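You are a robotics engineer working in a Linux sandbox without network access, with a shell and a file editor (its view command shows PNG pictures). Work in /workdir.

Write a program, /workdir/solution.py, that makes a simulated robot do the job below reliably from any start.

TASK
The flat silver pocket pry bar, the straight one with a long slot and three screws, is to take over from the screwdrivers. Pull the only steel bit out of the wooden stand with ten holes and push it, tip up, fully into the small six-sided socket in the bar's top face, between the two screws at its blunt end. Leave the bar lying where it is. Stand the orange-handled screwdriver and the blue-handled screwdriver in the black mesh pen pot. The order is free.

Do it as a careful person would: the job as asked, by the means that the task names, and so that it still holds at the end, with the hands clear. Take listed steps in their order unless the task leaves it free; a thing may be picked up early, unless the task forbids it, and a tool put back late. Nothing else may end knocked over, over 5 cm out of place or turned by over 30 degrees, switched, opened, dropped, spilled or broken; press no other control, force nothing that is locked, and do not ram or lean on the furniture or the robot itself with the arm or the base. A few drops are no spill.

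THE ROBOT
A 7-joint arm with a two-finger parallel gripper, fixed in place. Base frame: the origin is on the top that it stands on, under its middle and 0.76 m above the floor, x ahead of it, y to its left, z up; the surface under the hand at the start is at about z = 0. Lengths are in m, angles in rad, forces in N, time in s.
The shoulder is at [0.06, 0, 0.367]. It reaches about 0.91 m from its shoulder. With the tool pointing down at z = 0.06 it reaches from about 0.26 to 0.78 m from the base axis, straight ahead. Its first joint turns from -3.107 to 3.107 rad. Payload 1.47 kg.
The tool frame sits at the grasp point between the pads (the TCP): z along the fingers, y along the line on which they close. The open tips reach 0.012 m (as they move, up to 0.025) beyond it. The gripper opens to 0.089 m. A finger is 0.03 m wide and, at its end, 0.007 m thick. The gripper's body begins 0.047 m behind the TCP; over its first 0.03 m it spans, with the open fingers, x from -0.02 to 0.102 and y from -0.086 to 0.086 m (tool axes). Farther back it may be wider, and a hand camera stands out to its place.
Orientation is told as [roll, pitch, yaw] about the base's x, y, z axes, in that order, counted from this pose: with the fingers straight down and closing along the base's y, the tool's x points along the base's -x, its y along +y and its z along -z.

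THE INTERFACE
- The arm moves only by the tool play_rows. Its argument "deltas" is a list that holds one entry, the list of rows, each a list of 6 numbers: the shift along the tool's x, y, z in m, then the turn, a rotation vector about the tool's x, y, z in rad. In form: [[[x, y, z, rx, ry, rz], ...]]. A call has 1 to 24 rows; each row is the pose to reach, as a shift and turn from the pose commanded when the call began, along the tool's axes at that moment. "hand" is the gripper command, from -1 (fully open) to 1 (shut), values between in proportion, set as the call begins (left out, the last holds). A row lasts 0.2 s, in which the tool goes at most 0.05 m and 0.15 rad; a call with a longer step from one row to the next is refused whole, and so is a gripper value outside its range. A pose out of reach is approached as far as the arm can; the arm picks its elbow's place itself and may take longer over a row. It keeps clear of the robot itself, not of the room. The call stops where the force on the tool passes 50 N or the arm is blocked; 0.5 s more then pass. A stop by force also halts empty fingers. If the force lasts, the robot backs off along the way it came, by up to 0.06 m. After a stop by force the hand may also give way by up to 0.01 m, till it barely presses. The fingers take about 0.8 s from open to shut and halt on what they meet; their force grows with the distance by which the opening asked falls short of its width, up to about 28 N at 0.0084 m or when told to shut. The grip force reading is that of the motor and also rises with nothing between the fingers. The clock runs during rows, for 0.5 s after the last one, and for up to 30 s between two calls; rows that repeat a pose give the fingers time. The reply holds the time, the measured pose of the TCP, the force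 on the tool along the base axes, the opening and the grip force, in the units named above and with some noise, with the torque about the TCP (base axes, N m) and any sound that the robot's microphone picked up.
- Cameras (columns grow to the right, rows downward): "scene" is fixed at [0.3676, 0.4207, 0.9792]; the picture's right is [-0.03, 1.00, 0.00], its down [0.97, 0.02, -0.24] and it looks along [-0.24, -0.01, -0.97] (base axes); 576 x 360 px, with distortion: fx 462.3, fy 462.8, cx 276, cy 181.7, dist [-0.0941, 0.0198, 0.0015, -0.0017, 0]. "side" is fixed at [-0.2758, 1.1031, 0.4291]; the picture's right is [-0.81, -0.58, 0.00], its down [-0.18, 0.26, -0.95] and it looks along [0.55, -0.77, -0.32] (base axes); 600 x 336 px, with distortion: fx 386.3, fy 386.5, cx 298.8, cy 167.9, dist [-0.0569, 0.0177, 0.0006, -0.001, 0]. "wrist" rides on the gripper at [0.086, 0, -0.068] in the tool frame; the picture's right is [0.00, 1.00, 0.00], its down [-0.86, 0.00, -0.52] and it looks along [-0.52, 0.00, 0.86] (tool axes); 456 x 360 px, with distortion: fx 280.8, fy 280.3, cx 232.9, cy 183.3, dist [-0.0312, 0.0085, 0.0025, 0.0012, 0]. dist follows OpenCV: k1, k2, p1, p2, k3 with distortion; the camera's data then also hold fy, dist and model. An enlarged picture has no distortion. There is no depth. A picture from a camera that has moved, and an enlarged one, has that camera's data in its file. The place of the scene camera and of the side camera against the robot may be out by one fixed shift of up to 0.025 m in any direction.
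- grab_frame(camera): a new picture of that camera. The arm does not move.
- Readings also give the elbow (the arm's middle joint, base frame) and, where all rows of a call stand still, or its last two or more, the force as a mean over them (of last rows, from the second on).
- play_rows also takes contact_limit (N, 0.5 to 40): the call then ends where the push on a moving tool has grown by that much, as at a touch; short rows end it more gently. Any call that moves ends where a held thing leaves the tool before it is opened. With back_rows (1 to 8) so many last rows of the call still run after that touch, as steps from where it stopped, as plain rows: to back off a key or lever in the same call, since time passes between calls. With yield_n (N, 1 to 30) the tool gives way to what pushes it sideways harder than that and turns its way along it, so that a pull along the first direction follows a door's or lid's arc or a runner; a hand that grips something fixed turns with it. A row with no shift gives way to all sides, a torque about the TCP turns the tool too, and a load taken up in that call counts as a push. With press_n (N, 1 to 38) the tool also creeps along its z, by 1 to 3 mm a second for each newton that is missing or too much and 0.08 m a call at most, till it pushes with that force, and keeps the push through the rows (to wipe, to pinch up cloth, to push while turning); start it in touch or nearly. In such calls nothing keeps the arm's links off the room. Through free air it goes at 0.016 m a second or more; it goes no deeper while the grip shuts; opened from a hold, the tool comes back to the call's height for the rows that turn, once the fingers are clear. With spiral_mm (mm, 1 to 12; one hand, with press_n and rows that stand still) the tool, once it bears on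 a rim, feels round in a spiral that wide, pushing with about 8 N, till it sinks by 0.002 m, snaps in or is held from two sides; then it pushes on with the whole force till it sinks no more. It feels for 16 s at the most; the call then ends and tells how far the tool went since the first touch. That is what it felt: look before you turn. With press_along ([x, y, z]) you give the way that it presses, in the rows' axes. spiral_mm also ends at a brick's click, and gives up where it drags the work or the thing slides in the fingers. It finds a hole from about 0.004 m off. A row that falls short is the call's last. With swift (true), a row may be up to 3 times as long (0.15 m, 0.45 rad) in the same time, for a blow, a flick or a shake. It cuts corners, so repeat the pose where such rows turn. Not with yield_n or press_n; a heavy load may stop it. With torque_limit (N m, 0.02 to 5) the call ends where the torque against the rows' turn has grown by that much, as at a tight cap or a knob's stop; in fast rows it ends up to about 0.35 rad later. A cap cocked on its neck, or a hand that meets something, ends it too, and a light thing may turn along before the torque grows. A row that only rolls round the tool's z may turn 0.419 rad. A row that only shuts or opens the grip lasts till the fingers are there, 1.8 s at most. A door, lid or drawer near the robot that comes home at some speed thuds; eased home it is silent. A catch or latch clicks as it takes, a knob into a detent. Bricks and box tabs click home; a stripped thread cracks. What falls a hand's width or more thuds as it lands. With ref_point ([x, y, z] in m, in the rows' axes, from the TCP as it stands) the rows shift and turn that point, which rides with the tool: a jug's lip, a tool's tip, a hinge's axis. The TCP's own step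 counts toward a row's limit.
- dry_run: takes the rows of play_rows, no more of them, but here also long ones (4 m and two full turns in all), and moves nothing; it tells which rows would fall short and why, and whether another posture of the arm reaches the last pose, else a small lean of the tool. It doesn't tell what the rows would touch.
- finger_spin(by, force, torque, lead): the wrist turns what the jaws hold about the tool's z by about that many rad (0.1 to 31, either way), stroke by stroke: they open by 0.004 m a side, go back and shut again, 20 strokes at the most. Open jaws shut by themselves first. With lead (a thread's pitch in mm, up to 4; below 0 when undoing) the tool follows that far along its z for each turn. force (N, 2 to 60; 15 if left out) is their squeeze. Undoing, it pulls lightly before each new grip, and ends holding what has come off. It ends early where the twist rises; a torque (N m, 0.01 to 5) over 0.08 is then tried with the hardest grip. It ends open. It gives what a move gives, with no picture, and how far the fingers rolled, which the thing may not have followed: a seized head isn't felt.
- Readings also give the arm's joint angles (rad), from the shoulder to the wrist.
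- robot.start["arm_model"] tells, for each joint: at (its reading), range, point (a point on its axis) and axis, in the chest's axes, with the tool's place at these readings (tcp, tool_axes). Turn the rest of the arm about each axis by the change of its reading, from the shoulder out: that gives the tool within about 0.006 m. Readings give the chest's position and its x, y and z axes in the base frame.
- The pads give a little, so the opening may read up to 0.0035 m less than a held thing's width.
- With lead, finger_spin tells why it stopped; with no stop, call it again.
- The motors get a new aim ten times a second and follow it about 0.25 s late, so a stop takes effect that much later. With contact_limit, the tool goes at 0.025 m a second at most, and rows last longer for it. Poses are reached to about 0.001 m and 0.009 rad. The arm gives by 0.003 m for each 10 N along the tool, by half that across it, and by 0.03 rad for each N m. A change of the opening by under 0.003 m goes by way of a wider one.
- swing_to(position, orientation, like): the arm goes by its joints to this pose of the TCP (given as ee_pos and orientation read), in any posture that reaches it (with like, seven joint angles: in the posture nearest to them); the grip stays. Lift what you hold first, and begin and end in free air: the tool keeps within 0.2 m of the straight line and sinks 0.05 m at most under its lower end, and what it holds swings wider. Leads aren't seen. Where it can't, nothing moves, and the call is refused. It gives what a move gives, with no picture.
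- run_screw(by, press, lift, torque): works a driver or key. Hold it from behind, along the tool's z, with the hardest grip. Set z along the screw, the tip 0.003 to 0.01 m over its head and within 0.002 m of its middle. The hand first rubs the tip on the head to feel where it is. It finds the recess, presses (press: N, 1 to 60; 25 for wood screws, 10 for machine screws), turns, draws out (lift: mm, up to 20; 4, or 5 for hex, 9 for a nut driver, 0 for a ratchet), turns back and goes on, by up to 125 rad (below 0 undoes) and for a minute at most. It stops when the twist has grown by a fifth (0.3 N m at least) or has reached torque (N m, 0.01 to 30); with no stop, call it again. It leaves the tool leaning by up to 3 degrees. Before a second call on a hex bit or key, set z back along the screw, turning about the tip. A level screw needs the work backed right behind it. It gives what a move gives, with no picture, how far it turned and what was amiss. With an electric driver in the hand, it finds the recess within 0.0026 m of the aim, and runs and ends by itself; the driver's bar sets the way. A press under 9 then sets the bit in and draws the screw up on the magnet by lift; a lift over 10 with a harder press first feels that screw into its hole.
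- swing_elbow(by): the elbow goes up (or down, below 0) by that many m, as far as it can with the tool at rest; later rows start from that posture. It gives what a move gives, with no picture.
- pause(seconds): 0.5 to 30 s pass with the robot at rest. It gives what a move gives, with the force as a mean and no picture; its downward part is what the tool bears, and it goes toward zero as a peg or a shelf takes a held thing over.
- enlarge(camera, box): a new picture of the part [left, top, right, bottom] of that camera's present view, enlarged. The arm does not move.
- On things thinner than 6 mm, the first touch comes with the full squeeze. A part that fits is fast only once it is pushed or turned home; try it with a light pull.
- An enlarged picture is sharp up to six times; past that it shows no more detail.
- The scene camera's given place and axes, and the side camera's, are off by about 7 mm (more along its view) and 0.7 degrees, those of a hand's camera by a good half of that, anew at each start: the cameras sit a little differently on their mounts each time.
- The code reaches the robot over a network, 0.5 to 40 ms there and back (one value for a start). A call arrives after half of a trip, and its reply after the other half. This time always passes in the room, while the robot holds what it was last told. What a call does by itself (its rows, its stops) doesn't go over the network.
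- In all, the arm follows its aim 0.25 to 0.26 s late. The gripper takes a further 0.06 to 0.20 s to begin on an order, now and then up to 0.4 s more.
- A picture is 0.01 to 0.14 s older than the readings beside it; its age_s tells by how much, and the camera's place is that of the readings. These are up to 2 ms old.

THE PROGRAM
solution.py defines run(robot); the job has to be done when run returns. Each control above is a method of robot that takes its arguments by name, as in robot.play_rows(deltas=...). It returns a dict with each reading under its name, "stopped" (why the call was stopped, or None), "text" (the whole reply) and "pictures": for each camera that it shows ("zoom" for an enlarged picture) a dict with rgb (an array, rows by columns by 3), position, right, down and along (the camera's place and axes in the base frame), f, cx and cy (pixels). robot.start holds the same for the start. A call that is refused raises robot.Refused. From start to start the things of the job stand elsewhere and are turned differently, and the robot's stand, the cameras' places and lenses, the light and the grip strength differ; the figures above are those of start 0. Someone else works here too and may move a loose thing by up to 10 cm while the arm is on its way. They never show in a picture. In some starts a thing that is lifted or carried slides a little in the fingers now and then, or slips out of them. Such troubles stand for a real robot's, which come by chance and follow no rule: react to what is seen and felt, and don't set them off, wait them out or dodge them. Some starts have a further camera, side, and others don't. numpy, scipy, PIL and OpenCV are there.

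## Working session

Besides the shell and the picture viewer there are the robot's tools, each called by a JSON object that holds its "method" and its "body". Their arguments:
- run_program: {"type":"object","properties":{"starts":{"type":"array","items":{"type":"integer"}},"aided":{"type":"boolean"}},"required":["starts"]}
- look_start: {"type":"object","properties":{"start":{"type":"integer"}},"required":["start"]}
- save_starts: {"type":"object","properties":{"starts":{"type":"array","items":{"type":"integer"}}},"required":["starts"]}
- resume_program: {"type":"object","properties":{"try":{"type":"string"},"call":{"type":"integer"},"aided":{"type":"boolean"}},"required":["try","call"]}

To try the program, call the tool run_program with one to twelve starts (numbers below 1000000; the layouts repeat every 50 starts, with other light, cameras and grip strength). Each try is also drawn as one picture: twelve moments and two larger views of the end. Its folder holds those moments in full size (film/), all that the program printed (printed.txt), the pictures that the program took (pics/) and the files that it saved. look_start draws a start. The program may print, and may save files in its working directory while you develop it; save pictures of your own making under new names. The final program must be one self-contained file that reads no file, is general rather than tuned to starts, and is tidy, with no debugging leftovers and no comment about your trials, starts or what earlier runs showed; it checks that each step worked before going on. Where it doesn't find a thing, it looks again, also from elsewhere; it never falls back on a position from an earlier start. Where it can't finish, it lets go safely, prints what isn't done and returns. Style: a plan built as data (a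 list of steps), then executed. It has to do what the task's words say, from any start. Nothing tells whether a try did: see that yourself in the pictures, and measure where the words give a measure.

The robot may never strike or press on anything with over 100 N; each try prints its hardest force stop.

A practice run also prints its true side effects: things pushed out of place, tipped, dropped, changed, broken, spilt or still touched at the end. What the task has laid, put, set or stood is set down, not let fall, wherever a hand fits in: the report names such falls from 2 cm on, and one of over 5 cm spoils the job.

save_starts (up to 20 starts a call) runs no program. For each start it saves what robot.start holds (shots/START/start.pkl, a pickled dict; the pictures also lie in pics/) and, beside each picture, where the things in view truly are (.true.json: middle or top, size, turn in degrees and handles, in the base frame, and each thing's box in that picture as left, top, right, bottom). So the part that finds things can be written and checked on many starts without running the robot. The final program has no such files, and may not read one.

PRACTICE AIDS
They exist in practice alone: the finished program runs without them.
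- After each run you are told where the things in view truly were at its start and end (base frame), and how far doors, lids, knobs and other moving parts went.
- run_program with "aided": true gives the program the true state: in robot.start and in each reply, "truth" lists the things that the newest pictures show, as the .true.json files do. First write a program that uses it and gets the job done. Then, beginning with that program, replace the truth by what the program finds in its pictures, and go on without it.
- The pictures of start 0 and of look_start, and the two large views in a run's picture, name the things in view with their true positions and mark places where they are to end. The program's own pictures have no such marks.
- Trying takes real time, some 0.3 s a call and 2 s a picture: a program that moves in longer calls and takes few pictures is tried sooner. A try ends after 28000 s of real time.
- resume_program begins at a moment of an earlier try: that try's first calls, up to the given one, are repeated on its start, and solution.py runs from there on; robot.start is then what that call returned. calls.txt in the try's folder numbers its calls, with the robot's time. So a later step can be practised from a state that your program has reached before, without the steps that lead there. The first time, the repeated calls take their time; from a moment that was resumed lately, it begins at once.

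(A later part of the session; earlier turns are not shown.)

View /workdir/dev/scene0.png

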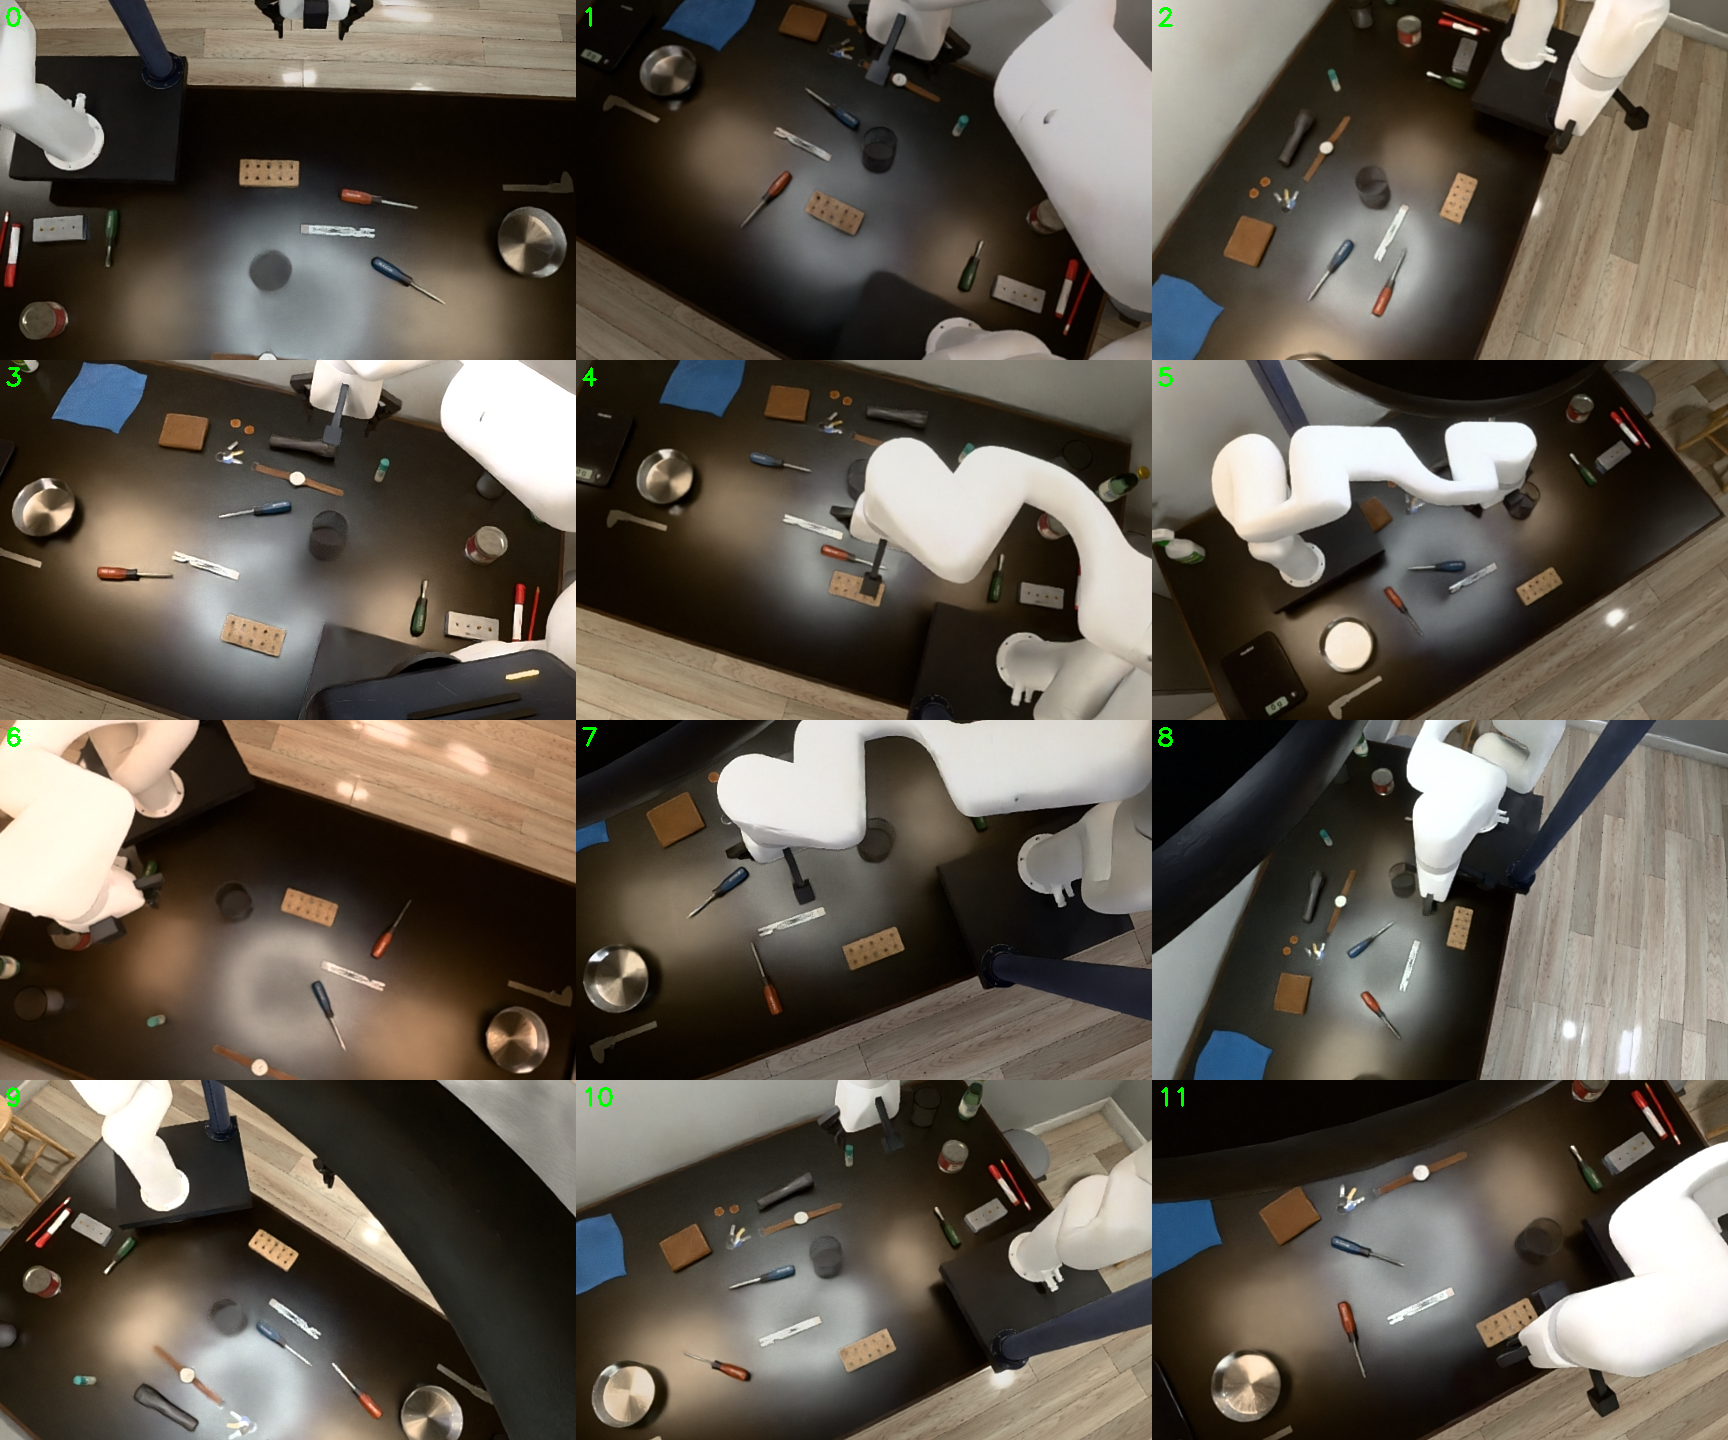

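View /workdir/dev/scene1.png

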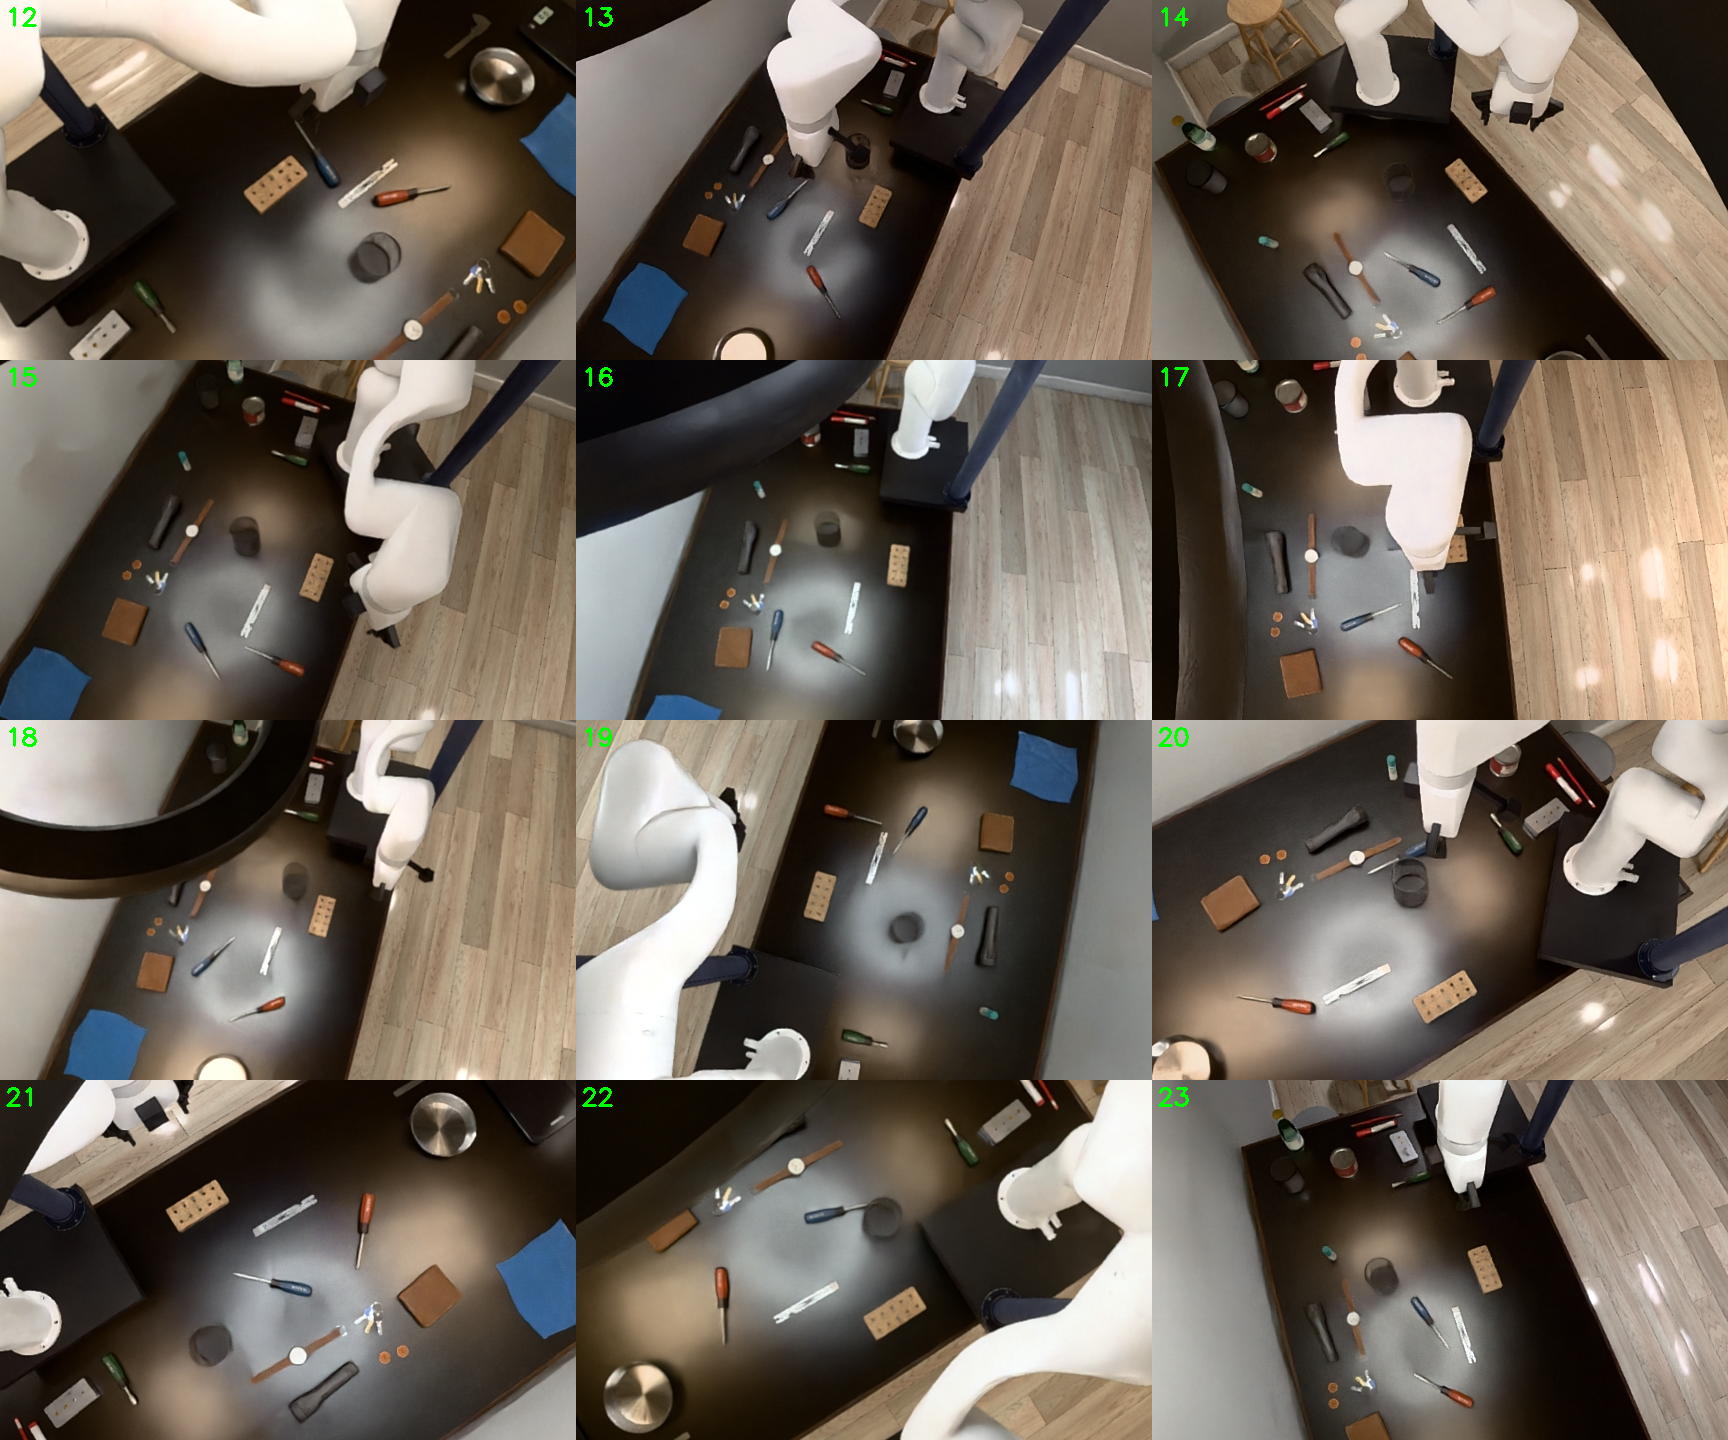

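View /workdir/dev/scene2.png

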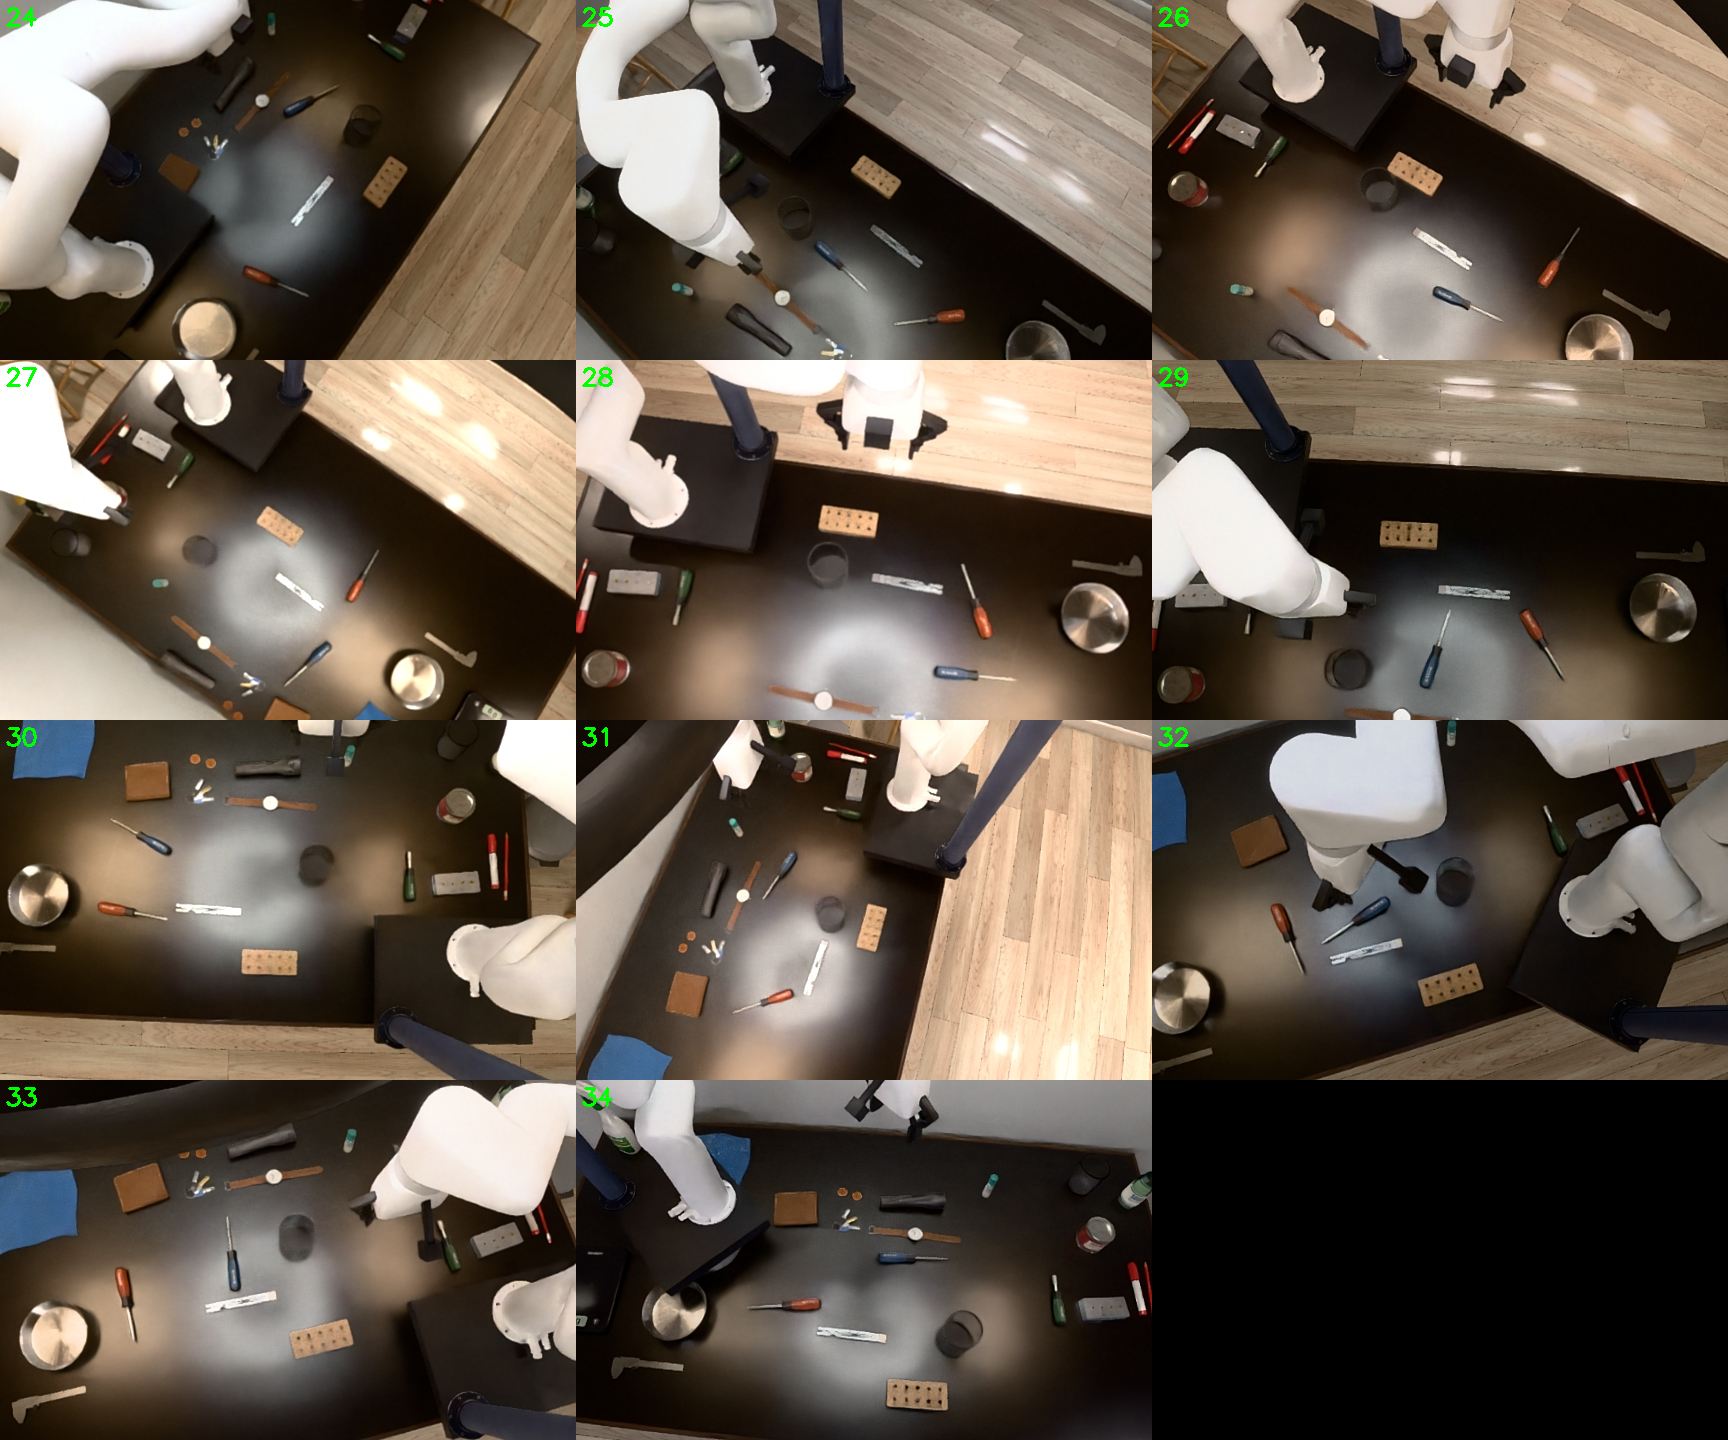

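```bash
cd /workdir; cat > dev/base.py <<'E'
import numpy as np, cv2, pickle, time
from scipy.spatial.transform import Rotation as Rot
R0=np.diag([-1.,1.,-1.])
def rotz(a): return Rot.from_euler('z',a).as_matrix()
def down(yaw,pitch=0.0):
    return rotz(yaw)@Rot.from_euler('y',pitch).as_matrix()@R0
class Arm:
    def __init__(s,robot):
        s.r=robot; s.truth={}; s.n=0; s.take(robot.start)
    def take(s,o):
        s.o=o
        if 'ee_pos' in o:
            s.p=np.array(o['ee_pos'],float); s.R=Rot.from_euler('xyz',o['orientation']).as_matrix()@R0
            s.last=o
        for t in (o.get('truth') or []):
            if isinstance(t,dict): s.truth[t['name']]=t
        return o
    def rows(s,p,R,step=0.04,turn=0.12,n=None):
        d=s.R.T@(np.asarray(p)-s.p); w=Rot.from_matrix(s.R.T@R).as_rotvec()
        n=n or max(1,int(np.ceil(max(np.linalg.norm(d)/step,np.linalg.norm(w)/turn))))
        return [list(map(float,np.r_[d,w]*(i+1)/n)) for i in range(n)]
    def go(s,p,R=None,step=0.04,turn=0.12,**k):
        R=s.R if R is None else R
        while True:
            rows=s.rows(p,R,step,turn)
            o=s.take(s.r.play_rows(deltas=[rows[:24]],**k))
            if len(rows)<=24 or o['stopped']: return o
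    def hand(s,h,n=1): return s.take(s.r.play_rows(deltas=[[[0.]*6]*n],hand=h))
    def save(s,name,pic):
        pickle.dump(dict(pic=pic,p=s.p,R=s.R),open(name+'.pkl','wb'))
        cv2.imwrite(name+'.png',pic['rgb'][...,::-1])
def proj(c,P):
    d=np.asarray(P)-c['position']; z=d@c['along']
    return np.array([c['cx']+c['f']*(d@c['right'])/z,c['cy']+c['f']*(d@c['down'])/z])
E
cat > dev/ex1.py <<'E'
def run(robot):
    a=Arm(robot); print(type(robot.start['truth']), str(robot.start['truth'])[:300]); print([m for m in dir(robot) if not m.startswith('_')])
    T=a.truth
    def view(P,yaw,dist,name,pitch=0.0,hw=38):
        R=down(yaw,pitch)
        cam=np.array([0.086,0,-0.068]); al=np.array([-0.52,0,0.856])
        p=np.array(P)-R@(cam+al*dist)
        a.go([a.p[0],a.p[1],max(a.p[2],0.2)])
        a.go([p[0],p[1],max(p[2],0.2)],R)
        t=time.time(); o=a.go(p,R); print('move',time.time()-t,o['text'],list(o['pictures']))
        t=time.time(); o=a.take(robot.grab_frame(camera='wrist')); c=o['pictures']['wrist']; a.save(name,c); print('grab',time.time()-t, list(o))
        u,v=proj(c,P)
        t=time.time(); o=a.take(robot.enlarge(camera='wrist',box=[int(u-hw),int(v-hw*0.79),int(u+hw),int(v+hw*0.79)])); z=o['pictures']['zoom']; a.save(name+'_z',z)
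        print('zoom',time.time()-t,o['text'],{k:(x if k!='rgb' else x.shape) for k,x in z.items()})
        o=a.take(robot.enlarge(camera='wrist',box=[int(u-150),int(v-118),int(u+150),int(v+118)])); z=o['pictures']['zoom']; a.save(name+'_y',z); print(z['rgb'].shape,z['f'])
    view(T['size fifteen star bit']['centre'],0,0.16,'bit')
    view(T['pry bar side socket']['top'],0,0.14,'sock')
    view(T['pry bar side socket']['top'],0,0.15,'sock2',pitch=0.54)
    view(T['cross screwdriver']['centre'],0,0.2,'cross',pitch=0.54,hw=90)
    view(T['flat screwdriver']['centre'],0,0.2,'flat',pitch=0.54,hw=90)
    view(T['pen pot']['centre'],0,0.3,'pot',hw=70)
    o=a.take(robot.enlarge(camera='scene',box=[220,140,460,320])); z=o['pictures']['zoom']; a.save('scene_z',z); print(z['rgb'].shape,z['f'])
E
cat dev/base.py dev/ex1.py > solution.py
```

```text
(no output)
```

{"method": "run_program", "body": {"starts": [0], "aided": true}}

```text
start 0: the program crashed; ended at 20 s after 29 calls; force stops 0; side effects: none; picture: runs/003_start0/film.png
truly, at the start (base frame, m): size fifteen star bit middle [0.081, 0.4, 0.023], turned 0.0 degrees; pry bar side socket top [0.217, 0.603, 0.003], turned -92.0 degrees; cross screwdriver middle [0.149, 0.638, 0.011], turned 81.0 degrees; pen pot middle [0.306, 0.411, 0.049], turned 83.0 degrees; flat screwdriver middle [0.318, 0.696, 0.011], turned 60.0 degrees; bit stand middle [0.094, 0.4, 0.01], turned -90.0 degrees; cross bit middle [0.214, 0.526, 0.006], turned -92.0 degrees; pry bar cover plate middle [0.216, 0.562, 0.008], turned -92.0 degrees; pocket pry bar middle [0.215, 0.55, 0.004], turned -92.0 degrees; flat bit middle [0.216, 0.561, 0.006], turned -92.0 degrees
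truly, at the end (base frame, m): pry bar side socket top [0.217, 0.603, 0.003], turned -92.0 degrees; cross screwdriver middle [0.149, 0.638, 0.011], turned 81.0 degrees; pen pot middle [0.306, 0.411, 0.049], turned 83.0 degrees; flat screwdriver middle [0.318, 0.696, 0.011], turned 60.0 degrees; socket-end screw middle [0.217, 0.611, 0.007], turned -92.0 degrees; notch screw middle [0.217, 0.586, 0.007], turned -92.0 degrees; pry bar cover plate middle [0.216, 0.562, 0.008], turned -92.0 degrees; flat bit middle [0.216, 0.561, 0.006], turned -92.0 degrees; pocket pry bar middle [0.215, 0.55, 0.004], turned -92.0 degrees; cross bit middle [0.214, 0.526, 0.006], turned -92.0 degrees; tip-end screw middle [0.213, 0.501, 0.007], turned -92.0 degrees; bunch of keys middle [0.504, 0.59, 0.003], turned -60.0 degrees; bit stand middle [0.094, 0.4, 0.01], turned -90.0 degrees; steel parts dish middle [0.234, 0.955, 0.021], turned -90.0 degrees; wallet middle [0.534, 0.72, 0.009], turned -83.0 degrees; wristwatch middle [0.484, 0.41, 0.005], turned -93.0 degrees
4 clock: 16.4
ee_pos: [0.1871, 0.6364, 0.1091]
orientation: [-0.003, 0.541, -0.005]
wrist_force: [0.4, -1.0, -0.2]
wrist_torque: [0.0, -0.02, 0.01]
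opening: 0.0888
gripper_force: 0.0
joint angles: [1.147, 1.075, 0.11, 1.066, 0.431, 1.237, -2.119]
elbow: [0.171, 0.2621, 0.4592]
joints allow a turn about the tool's z of: [5.411, -1.222]
chest position: [0.0002, -0.0, 0.3669]
chest axes: [[1.0, 0.0, 0.0], [0.0, 1.0, 0.0], [0.0, 0.0, 1.0]] []
grab 1.6185784339904785 ['stopped', 'text', 'taken', 'truth', 'pictures']
zoom 1.490074872970581 2.51 times; it has an f, cx and cy of its own {'position': array([0.1483, 0.6372, 0.2119]), 'right': array([ 0.0037,  1.    , -0.0019]), 'down': array([ 1.    , -0.0037,  0.0012]), 'along': array([ 0.0012, -0.0019, -1.    ]), 'f': 706.0, 'cx': 225.4, 'cy': 178.4, 'age_s': 0.035, 'rgb': (360, 456, 3)}
(360, 456, 3) 420.4
move 0.36624956130981445 clock: 19.7
ee_pos: [0.2379, 0.6527, 0.1973]
orientation: [0.0, 0.541, -0.003]
wrist_force: [-0.3, -0.4, 0.5]
wrist_torque: [-0.01, 0.01, -0.01]
opening: 0.0888
gripper_force: 0.0
joint angles: [1.098, 1.337, 0.176, 0.346, 0.323, 1.684, -1.979]
elbow: [0.1872, 0.2685, 0.383]
out of reach, approached as far as the arm can: row 1 (row 1: the arm is stretched; short by 0.037 m and 0.0 rad)
joints allow a turn about the tool's z of: [5.061, -1.047]
chest position: [0.0002, -0.0, 0.3669]
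chest axes: [[1.0, 0.0, 0.0], [0.0, 1.0, 0.0], [0.0, 0.0, 1.0]] []
grab 1.6180510520935059 ['stopped', 'text', 'taken', 'truth', 'pictures']
Traceback (most recent call last):
  File "solution.py", line 54, in run
    view(T['flat screwdriver']['centre'],0,0.2,'flat',pitch=0.54,hw=90)
    ~~~~^^^^^^^^^^^^^^^^^^^^^^^^^^^^^^^^^^^^^^^^^^^^^^^^^^^^^^^^^^^^^^^
  File "solution.py", line 47, in view
    t=time.time(); o=a.take(robot.enlarge(camera='wrist',box=[int(u-hw),int(v-hw*0.79),int(u+hw),int(v+hw*0.79)])); z=o['pictures']['zoom']; a.save(name+'_z',z)
                            ~~~~~~~~~~~~~^^^^^^^^^^^^^^^^^^^^^^^^^^^^^^^^^^^^^^^^^^^^^^^^^^^^^^^^^^^^^^^^^^^^^^^^
Refused: 369 is not a number from 0 to 360
```

```bash
cd /workdir; ls runs/003_start0 runs/003_start0/pics; head -40 runs/003_start0/printed.txt | cut -c1-600; cat runs/003_start0/calls.txt | cut -c1-150 | head -12; cat > dev/m.py <<'E'
import sys,cv2,numpy as np
# m.py out cols scale files...
out,cols,sc=sys.argv[1],int(sys.argv[2]),float(sys.argv[3])
ims=[]
for f in sys.argv[4:]:
    im=cv2.imread(f); im=cv2.resize(im,(int(456*sc),int(360*sc)),interpolation=cv2.INTER_AREA if sc<1 else cv2.INTER_CUBIC)
    cv2.putText(im,'/'.join(f.split('/')[-2:])[-28:-4],(3,12),0,0.4,(0,255,0),1); ims.append(im)
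while len(ims)%cols: ims.append(np.zeros_like(ims[0]))
cv2.imwrite(out,np.vstack([np.hstack(ims[i:i+cols]) for i in range(0,len(ims),cols)]))
E
d=runs/003_start0; python3 dev/m.py dev/v.png 3 1 $d/bit.png $d/bit_y.png $d/bit_z.png $d/sock.png $d/sock_y.png $d/sock_z.png $d/sock2.png $d/sock2_y.png $d/sock2_z.png $d/cross.png $d/cross_y.png $d/cross_z.png
```

```text
runs/003_start0:
bit.pkl
bit.png
bit_y.pkl
bit_y.png
bit_z.pkl
bit_z.png
calls.txt
cross.pkl
cross.png
cross_y.pkl
cross_y.png
cross_z.pkl
cross_z.png
film
film.png
flat.pkl
flat.png
pics
printed.txt
sock.pkl
sock.png
sock2.pkl
sock2.png
sock2_y.pkl
sock2_y.png
sock2_z.pkl
sock2_z.png
sock_y.pkl
sock_y.png
sock_z.pkl
sock_z.png
solution.py

runs/003_start0/pics:
000_scene.json
000_scene.png
000_side.json
000_side.png
000_wrist.json
000_wrist.png
004_wrist.json
004_wrist.png
005_zoom.json
005_zoom.png
006_zoom.json
006_zoom.png
011_wrist.json
011_wrist.png
012_zoom.json
012_zoom.png
013_zoom.json
013_zoom.png
018_wrist.json
018_wrist.png
019_zoom.json
019_zoom.png
020_zoom.json
020_zoom.png
024_wrist.json
024_wrist.png
025_zoom.json
025_zoom.png
026_zoom.json
026_zoom.png
031_wrist.json
031_wrist.png
<class 'list'> [{'name': 'size fifteen star bit', 'centre': [0.081, 0.4, 0.023], 'size': [0.025, 0.007, 0.006], 'yaw': 0.0, 'tilt': 90, 'foot_top_z': [0.01, 0.035]}, {'name': 'pry bar side socket', 'top': [0.217, 0.603, 0.003], 'size': [0.007, 0.007], 'yaw': -92.0}, {'name': 'cross screwdriver', 'centre': [0.149, 
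['Refused', 'start']
move 0.4391613006591797 clock: 3.6
ee_pos: [0.084, 0.3993, 0.0914]
orientation: [-0.004, 0.0, 0.0]
wrist_force: [1.0, 0.8, 0.9]
wrist_torque: [0.03, -0.02, 0.02]
opening: 0.0888
gripper_force: 0.1
joint angles: [1.555, 0.288, -0.04, 2.499, 0.033, 0.356, -1.655]
elbow: [0.0634, 0.1338, 0.6296]
joints allow a turn about the tool's z of: [4.712, -2.269]
chest position: [0.0002, -0.0, 0.3669]
chest axes: [[1.0, 0.0, 0.0], [0.0, 1.0, 0.0], [0.0, 0.0, 1.0]] []
grab 1.737816572189331 ['stopped', 'text', 'taken', 'truth', 'pictures']
zoom 1.6921019554138184 5.98 times; it has an f, cx and cy of its own {'position': array([-0.002 ,  0.3993,  0.1585]), 'right': array([ 3.0e-04,  1.0e+00, -1.6e-03]), 'down': array([8.569e-01, 6.000e-04, 5.155e-01]), 'along': array([ 0.5155, -0.0015, -0.8569]), 'f': 1678.3, 'cx': 221.6, 'cy': 169.8, 'age_s': 0.046, 'rgb': (360, 456, 3)}
(360, 456, 3) 420.4
move 0.8899524211883545 clock: 8.1
ee_pos: [0.232, 0.6031, 0.0553]
orientation: [0.0, 0.0, 0.0]
wrist_force: [0.7, 0.3, 0.8]
wrist_torque: [0.01, 0.03, -0.02]
opening: 0.0888
gripper_force: 0.0
joint angles: [1.347, 0.915, -0.07, 1.494, 0.082, 0.735, -1.895]
elbow: [0.121, 0.2554, 0.5026]
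joints allow a turn about the tool's z of: [5.411, -1.571]
chest position: [0.0002, -0.0, 0.3669]
chest axes: [[1.0, 0.0, 0.0], [0.0, 1.0, 0.0], [0.0, 0.0, 1.0]] []
grab 1.7963836193084717 ['stopped', 'text', 'taken', 'truth', 'pictures']
zoom 1.6420273780822754 5.98 times; it has an f, cx and cy of its own {'position': array([0.1458, 0.6029, 0.1224]), 'right': array([3.e-04, 1.e+00, 9.e-04]), 'down': array([ 8.569e-01, -7.000e-04,  5.155e-01]), 'along': array([ 5.155e-01,  7.000e-04, -8.569e-01]), 'f': 1678.3, 'cx': 233.5, 'cy': 193.8, 'age_s': 0.051, 'rgb': (360, 456, 3)}
(360, 456, 3) 420.2
move 0.5062463283538818 clock: 12.6
ee_pos: [0.2555, 0.604, 0.0528]
orientation: [0.007, 0.536, 0.0]
wrist_force: [-0.2, 1.1, 0.9]
wrist_torque: [0.0, -0.02, 0.0]
opening: 0.0888
gripper_force: 0.1
joint angles: [1.044, 1.176, 0.099, 1.038, 0.41, 1.213, -2.248]
1 0.7 s play_rows
2 2.5 s play_rows
3 3.6 s play_rows
4 3.6 s grab_frame
5 3.6 s enlarge
6 3.7 s enlarge
7 4.8 s play_rows
8 6.7 s play_rows
9 8.1 s play_rows
10 8.1 s grab_frame
11 8.1 s enlarge
12 8.2 s enlarge
```

View /workdir/dev/v.png

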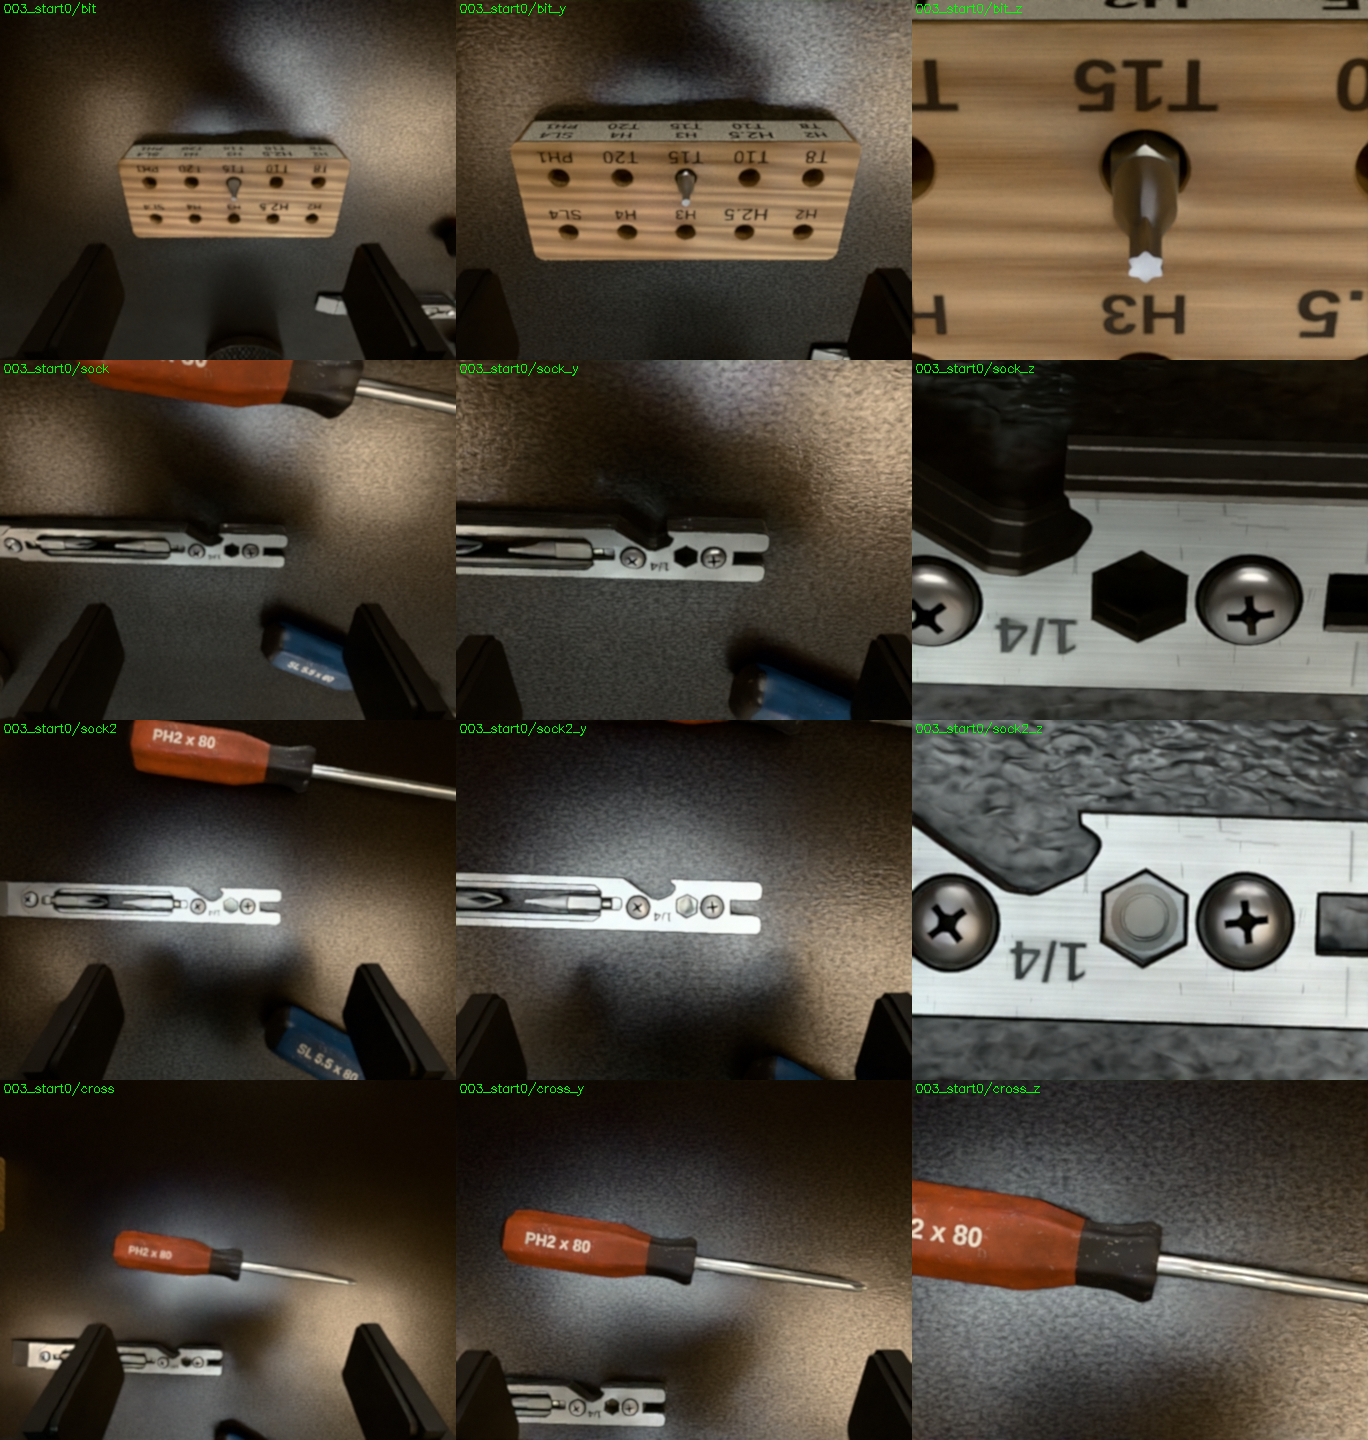

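View /workdir/runs/003_start0/film.png

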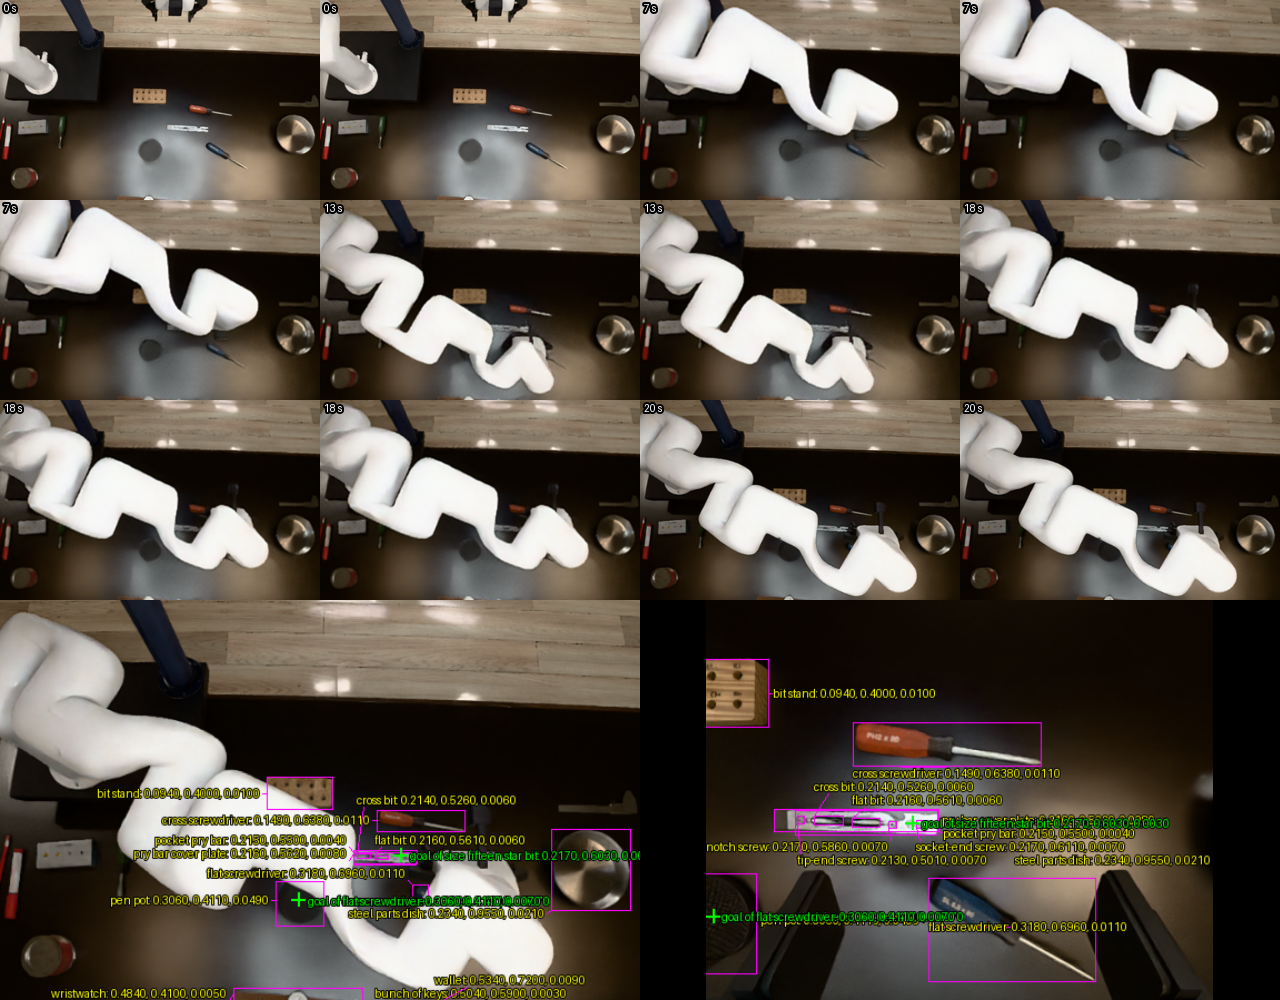

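```bash
cd /workdir; cat >> dev/base.py <<'E'
def zoom(a,P,hw,name,cam='wrist'):
    if cam=='wrist':
        c=dict(position=a.p+a.R@np.array([0.086,0,-0.068]),right=a.R[:,1],down=a.R@np.array([-0.8567,0,-0.5158]),along=a.R@np.array([-0.5158,0,0.8567]),f=280.8,cx=232.9,cy=183.3); W,H=456,360
    else:
        c=a.r.start['pictures'][cam]; H,W=c['rgb'].shape[:2]
    u,v=proj(c,P); hh=hw*H/W
    u=np.clip(u,hw,W-hw); v=np.clip(v,hh,H-hh)
    o=a.take(a.r.enlarge(camera=cam,box=[int(u-hw),int(v-hh),int(u+hw),int(v+hh)])); z=o['pictures']['zoom']; a.save(name,z); return z
def brief(o): return ' | '.join(l for l in o['text'].split('\n') if not l.startswith(('chest','elbow','joint')))
E
cat > dev/ex2.py <<'E'
def run(robot):
    a=Arm(robot); T=a.truth
    pot=np.array(T['pen pot']['centre'])
    zoom(a,pot,48,'pot_scene',cam='scene'); zoom(a,pot,144,'pot_scene2',cam='scene')
    a.go([0.25,0.42,0.28],down(0)); zoom(a,pot,228,'pot_w0'); zoom(a,pot,80,'pot_w1')
    a.go([0.33,0.42,0.25],down(0,0.3)); zoom(a,pot,228,'pot_w2'); zoom(a,pot,100,'pot_w3')
    # fingertip reach
    a.go([0.05,0.55,0.2],down(0))
    for h in (1.0,0.75,0.4,0.1):
        a.go([0.05,0.55,0.032],hand=h); o=a.hand(h,3); print('hand',h,brief(o))
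        o=a.go([0.05,0.55,0.005],step=0.002,contact_limit=3); print('touch',h,brief(o))
    a.go([0.05,0.55,0.1]); a.hand(1,3); zoom(a,a.p+a.R[:,2]*0.015,60,'closed')
    b=np.array(T['size fifteen star bit']['centre'])
    a.go(b+[0,0,0.1],hand=0.6); a.go(b+[0,0,0.03]); zoom(a,b,38,'bit0'); 
    a.go(b+[0,0,0.03],down(0.6)); zoom(a,b,38,'bit1'); a.go(b+[0,0,0.03],down(0))
    a.go([b[0],b[1],0.019+0.025+0.002],step=0.01); zoom(a,b,38,'bit2')
    o=a.hand(1,5); print('grip',brief(o)); zoom(a,b,38,'bit3')
    o=a.go(a.p+[0,0,0.02],step=0.002); print('lift',brief(o)); zoom(a,a.p+a.R[:,2]*0.025,38,'bit4')
    s=np.array(T['pry bar side socket']['top'])
    a.go(a.p+[0,0,0.03]); a.go([s[0],s[1],0.09],down(np.radians(-2))); a.go([s[0],s[1],0.05]); zoom(a,a.p+a.R[:,2]*0.03,38,'bit5')
    o=a.go([s[0],s[1],0.035],step=0.001,contact_limit=3); print('touch',brief(o)); zoom(a,a.p+a.R[:,2]*0.03,38,'bit6')
    o=a.take(robot.play_rows(deltas=[[[0.]*6]*10],press_n=15,spiral_mm=2)); print('spiral',brief(o)); zoom(a,a.p+a.R[:,2]*0.03,38,'bit7')
    print(T['size fifteen star bit'],T['pocket pry bar'])
    a.go(a.p+[0,0,0.002]); print(brief(a.o))
    a.hand(0.6,3); a.go(a.p+[0,0,0.03],step=0.01); zoom(a,s,38,'bit8')
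E
cat dev/base.py dev/ex2.py > solution.py
```

```text
(no output)
```

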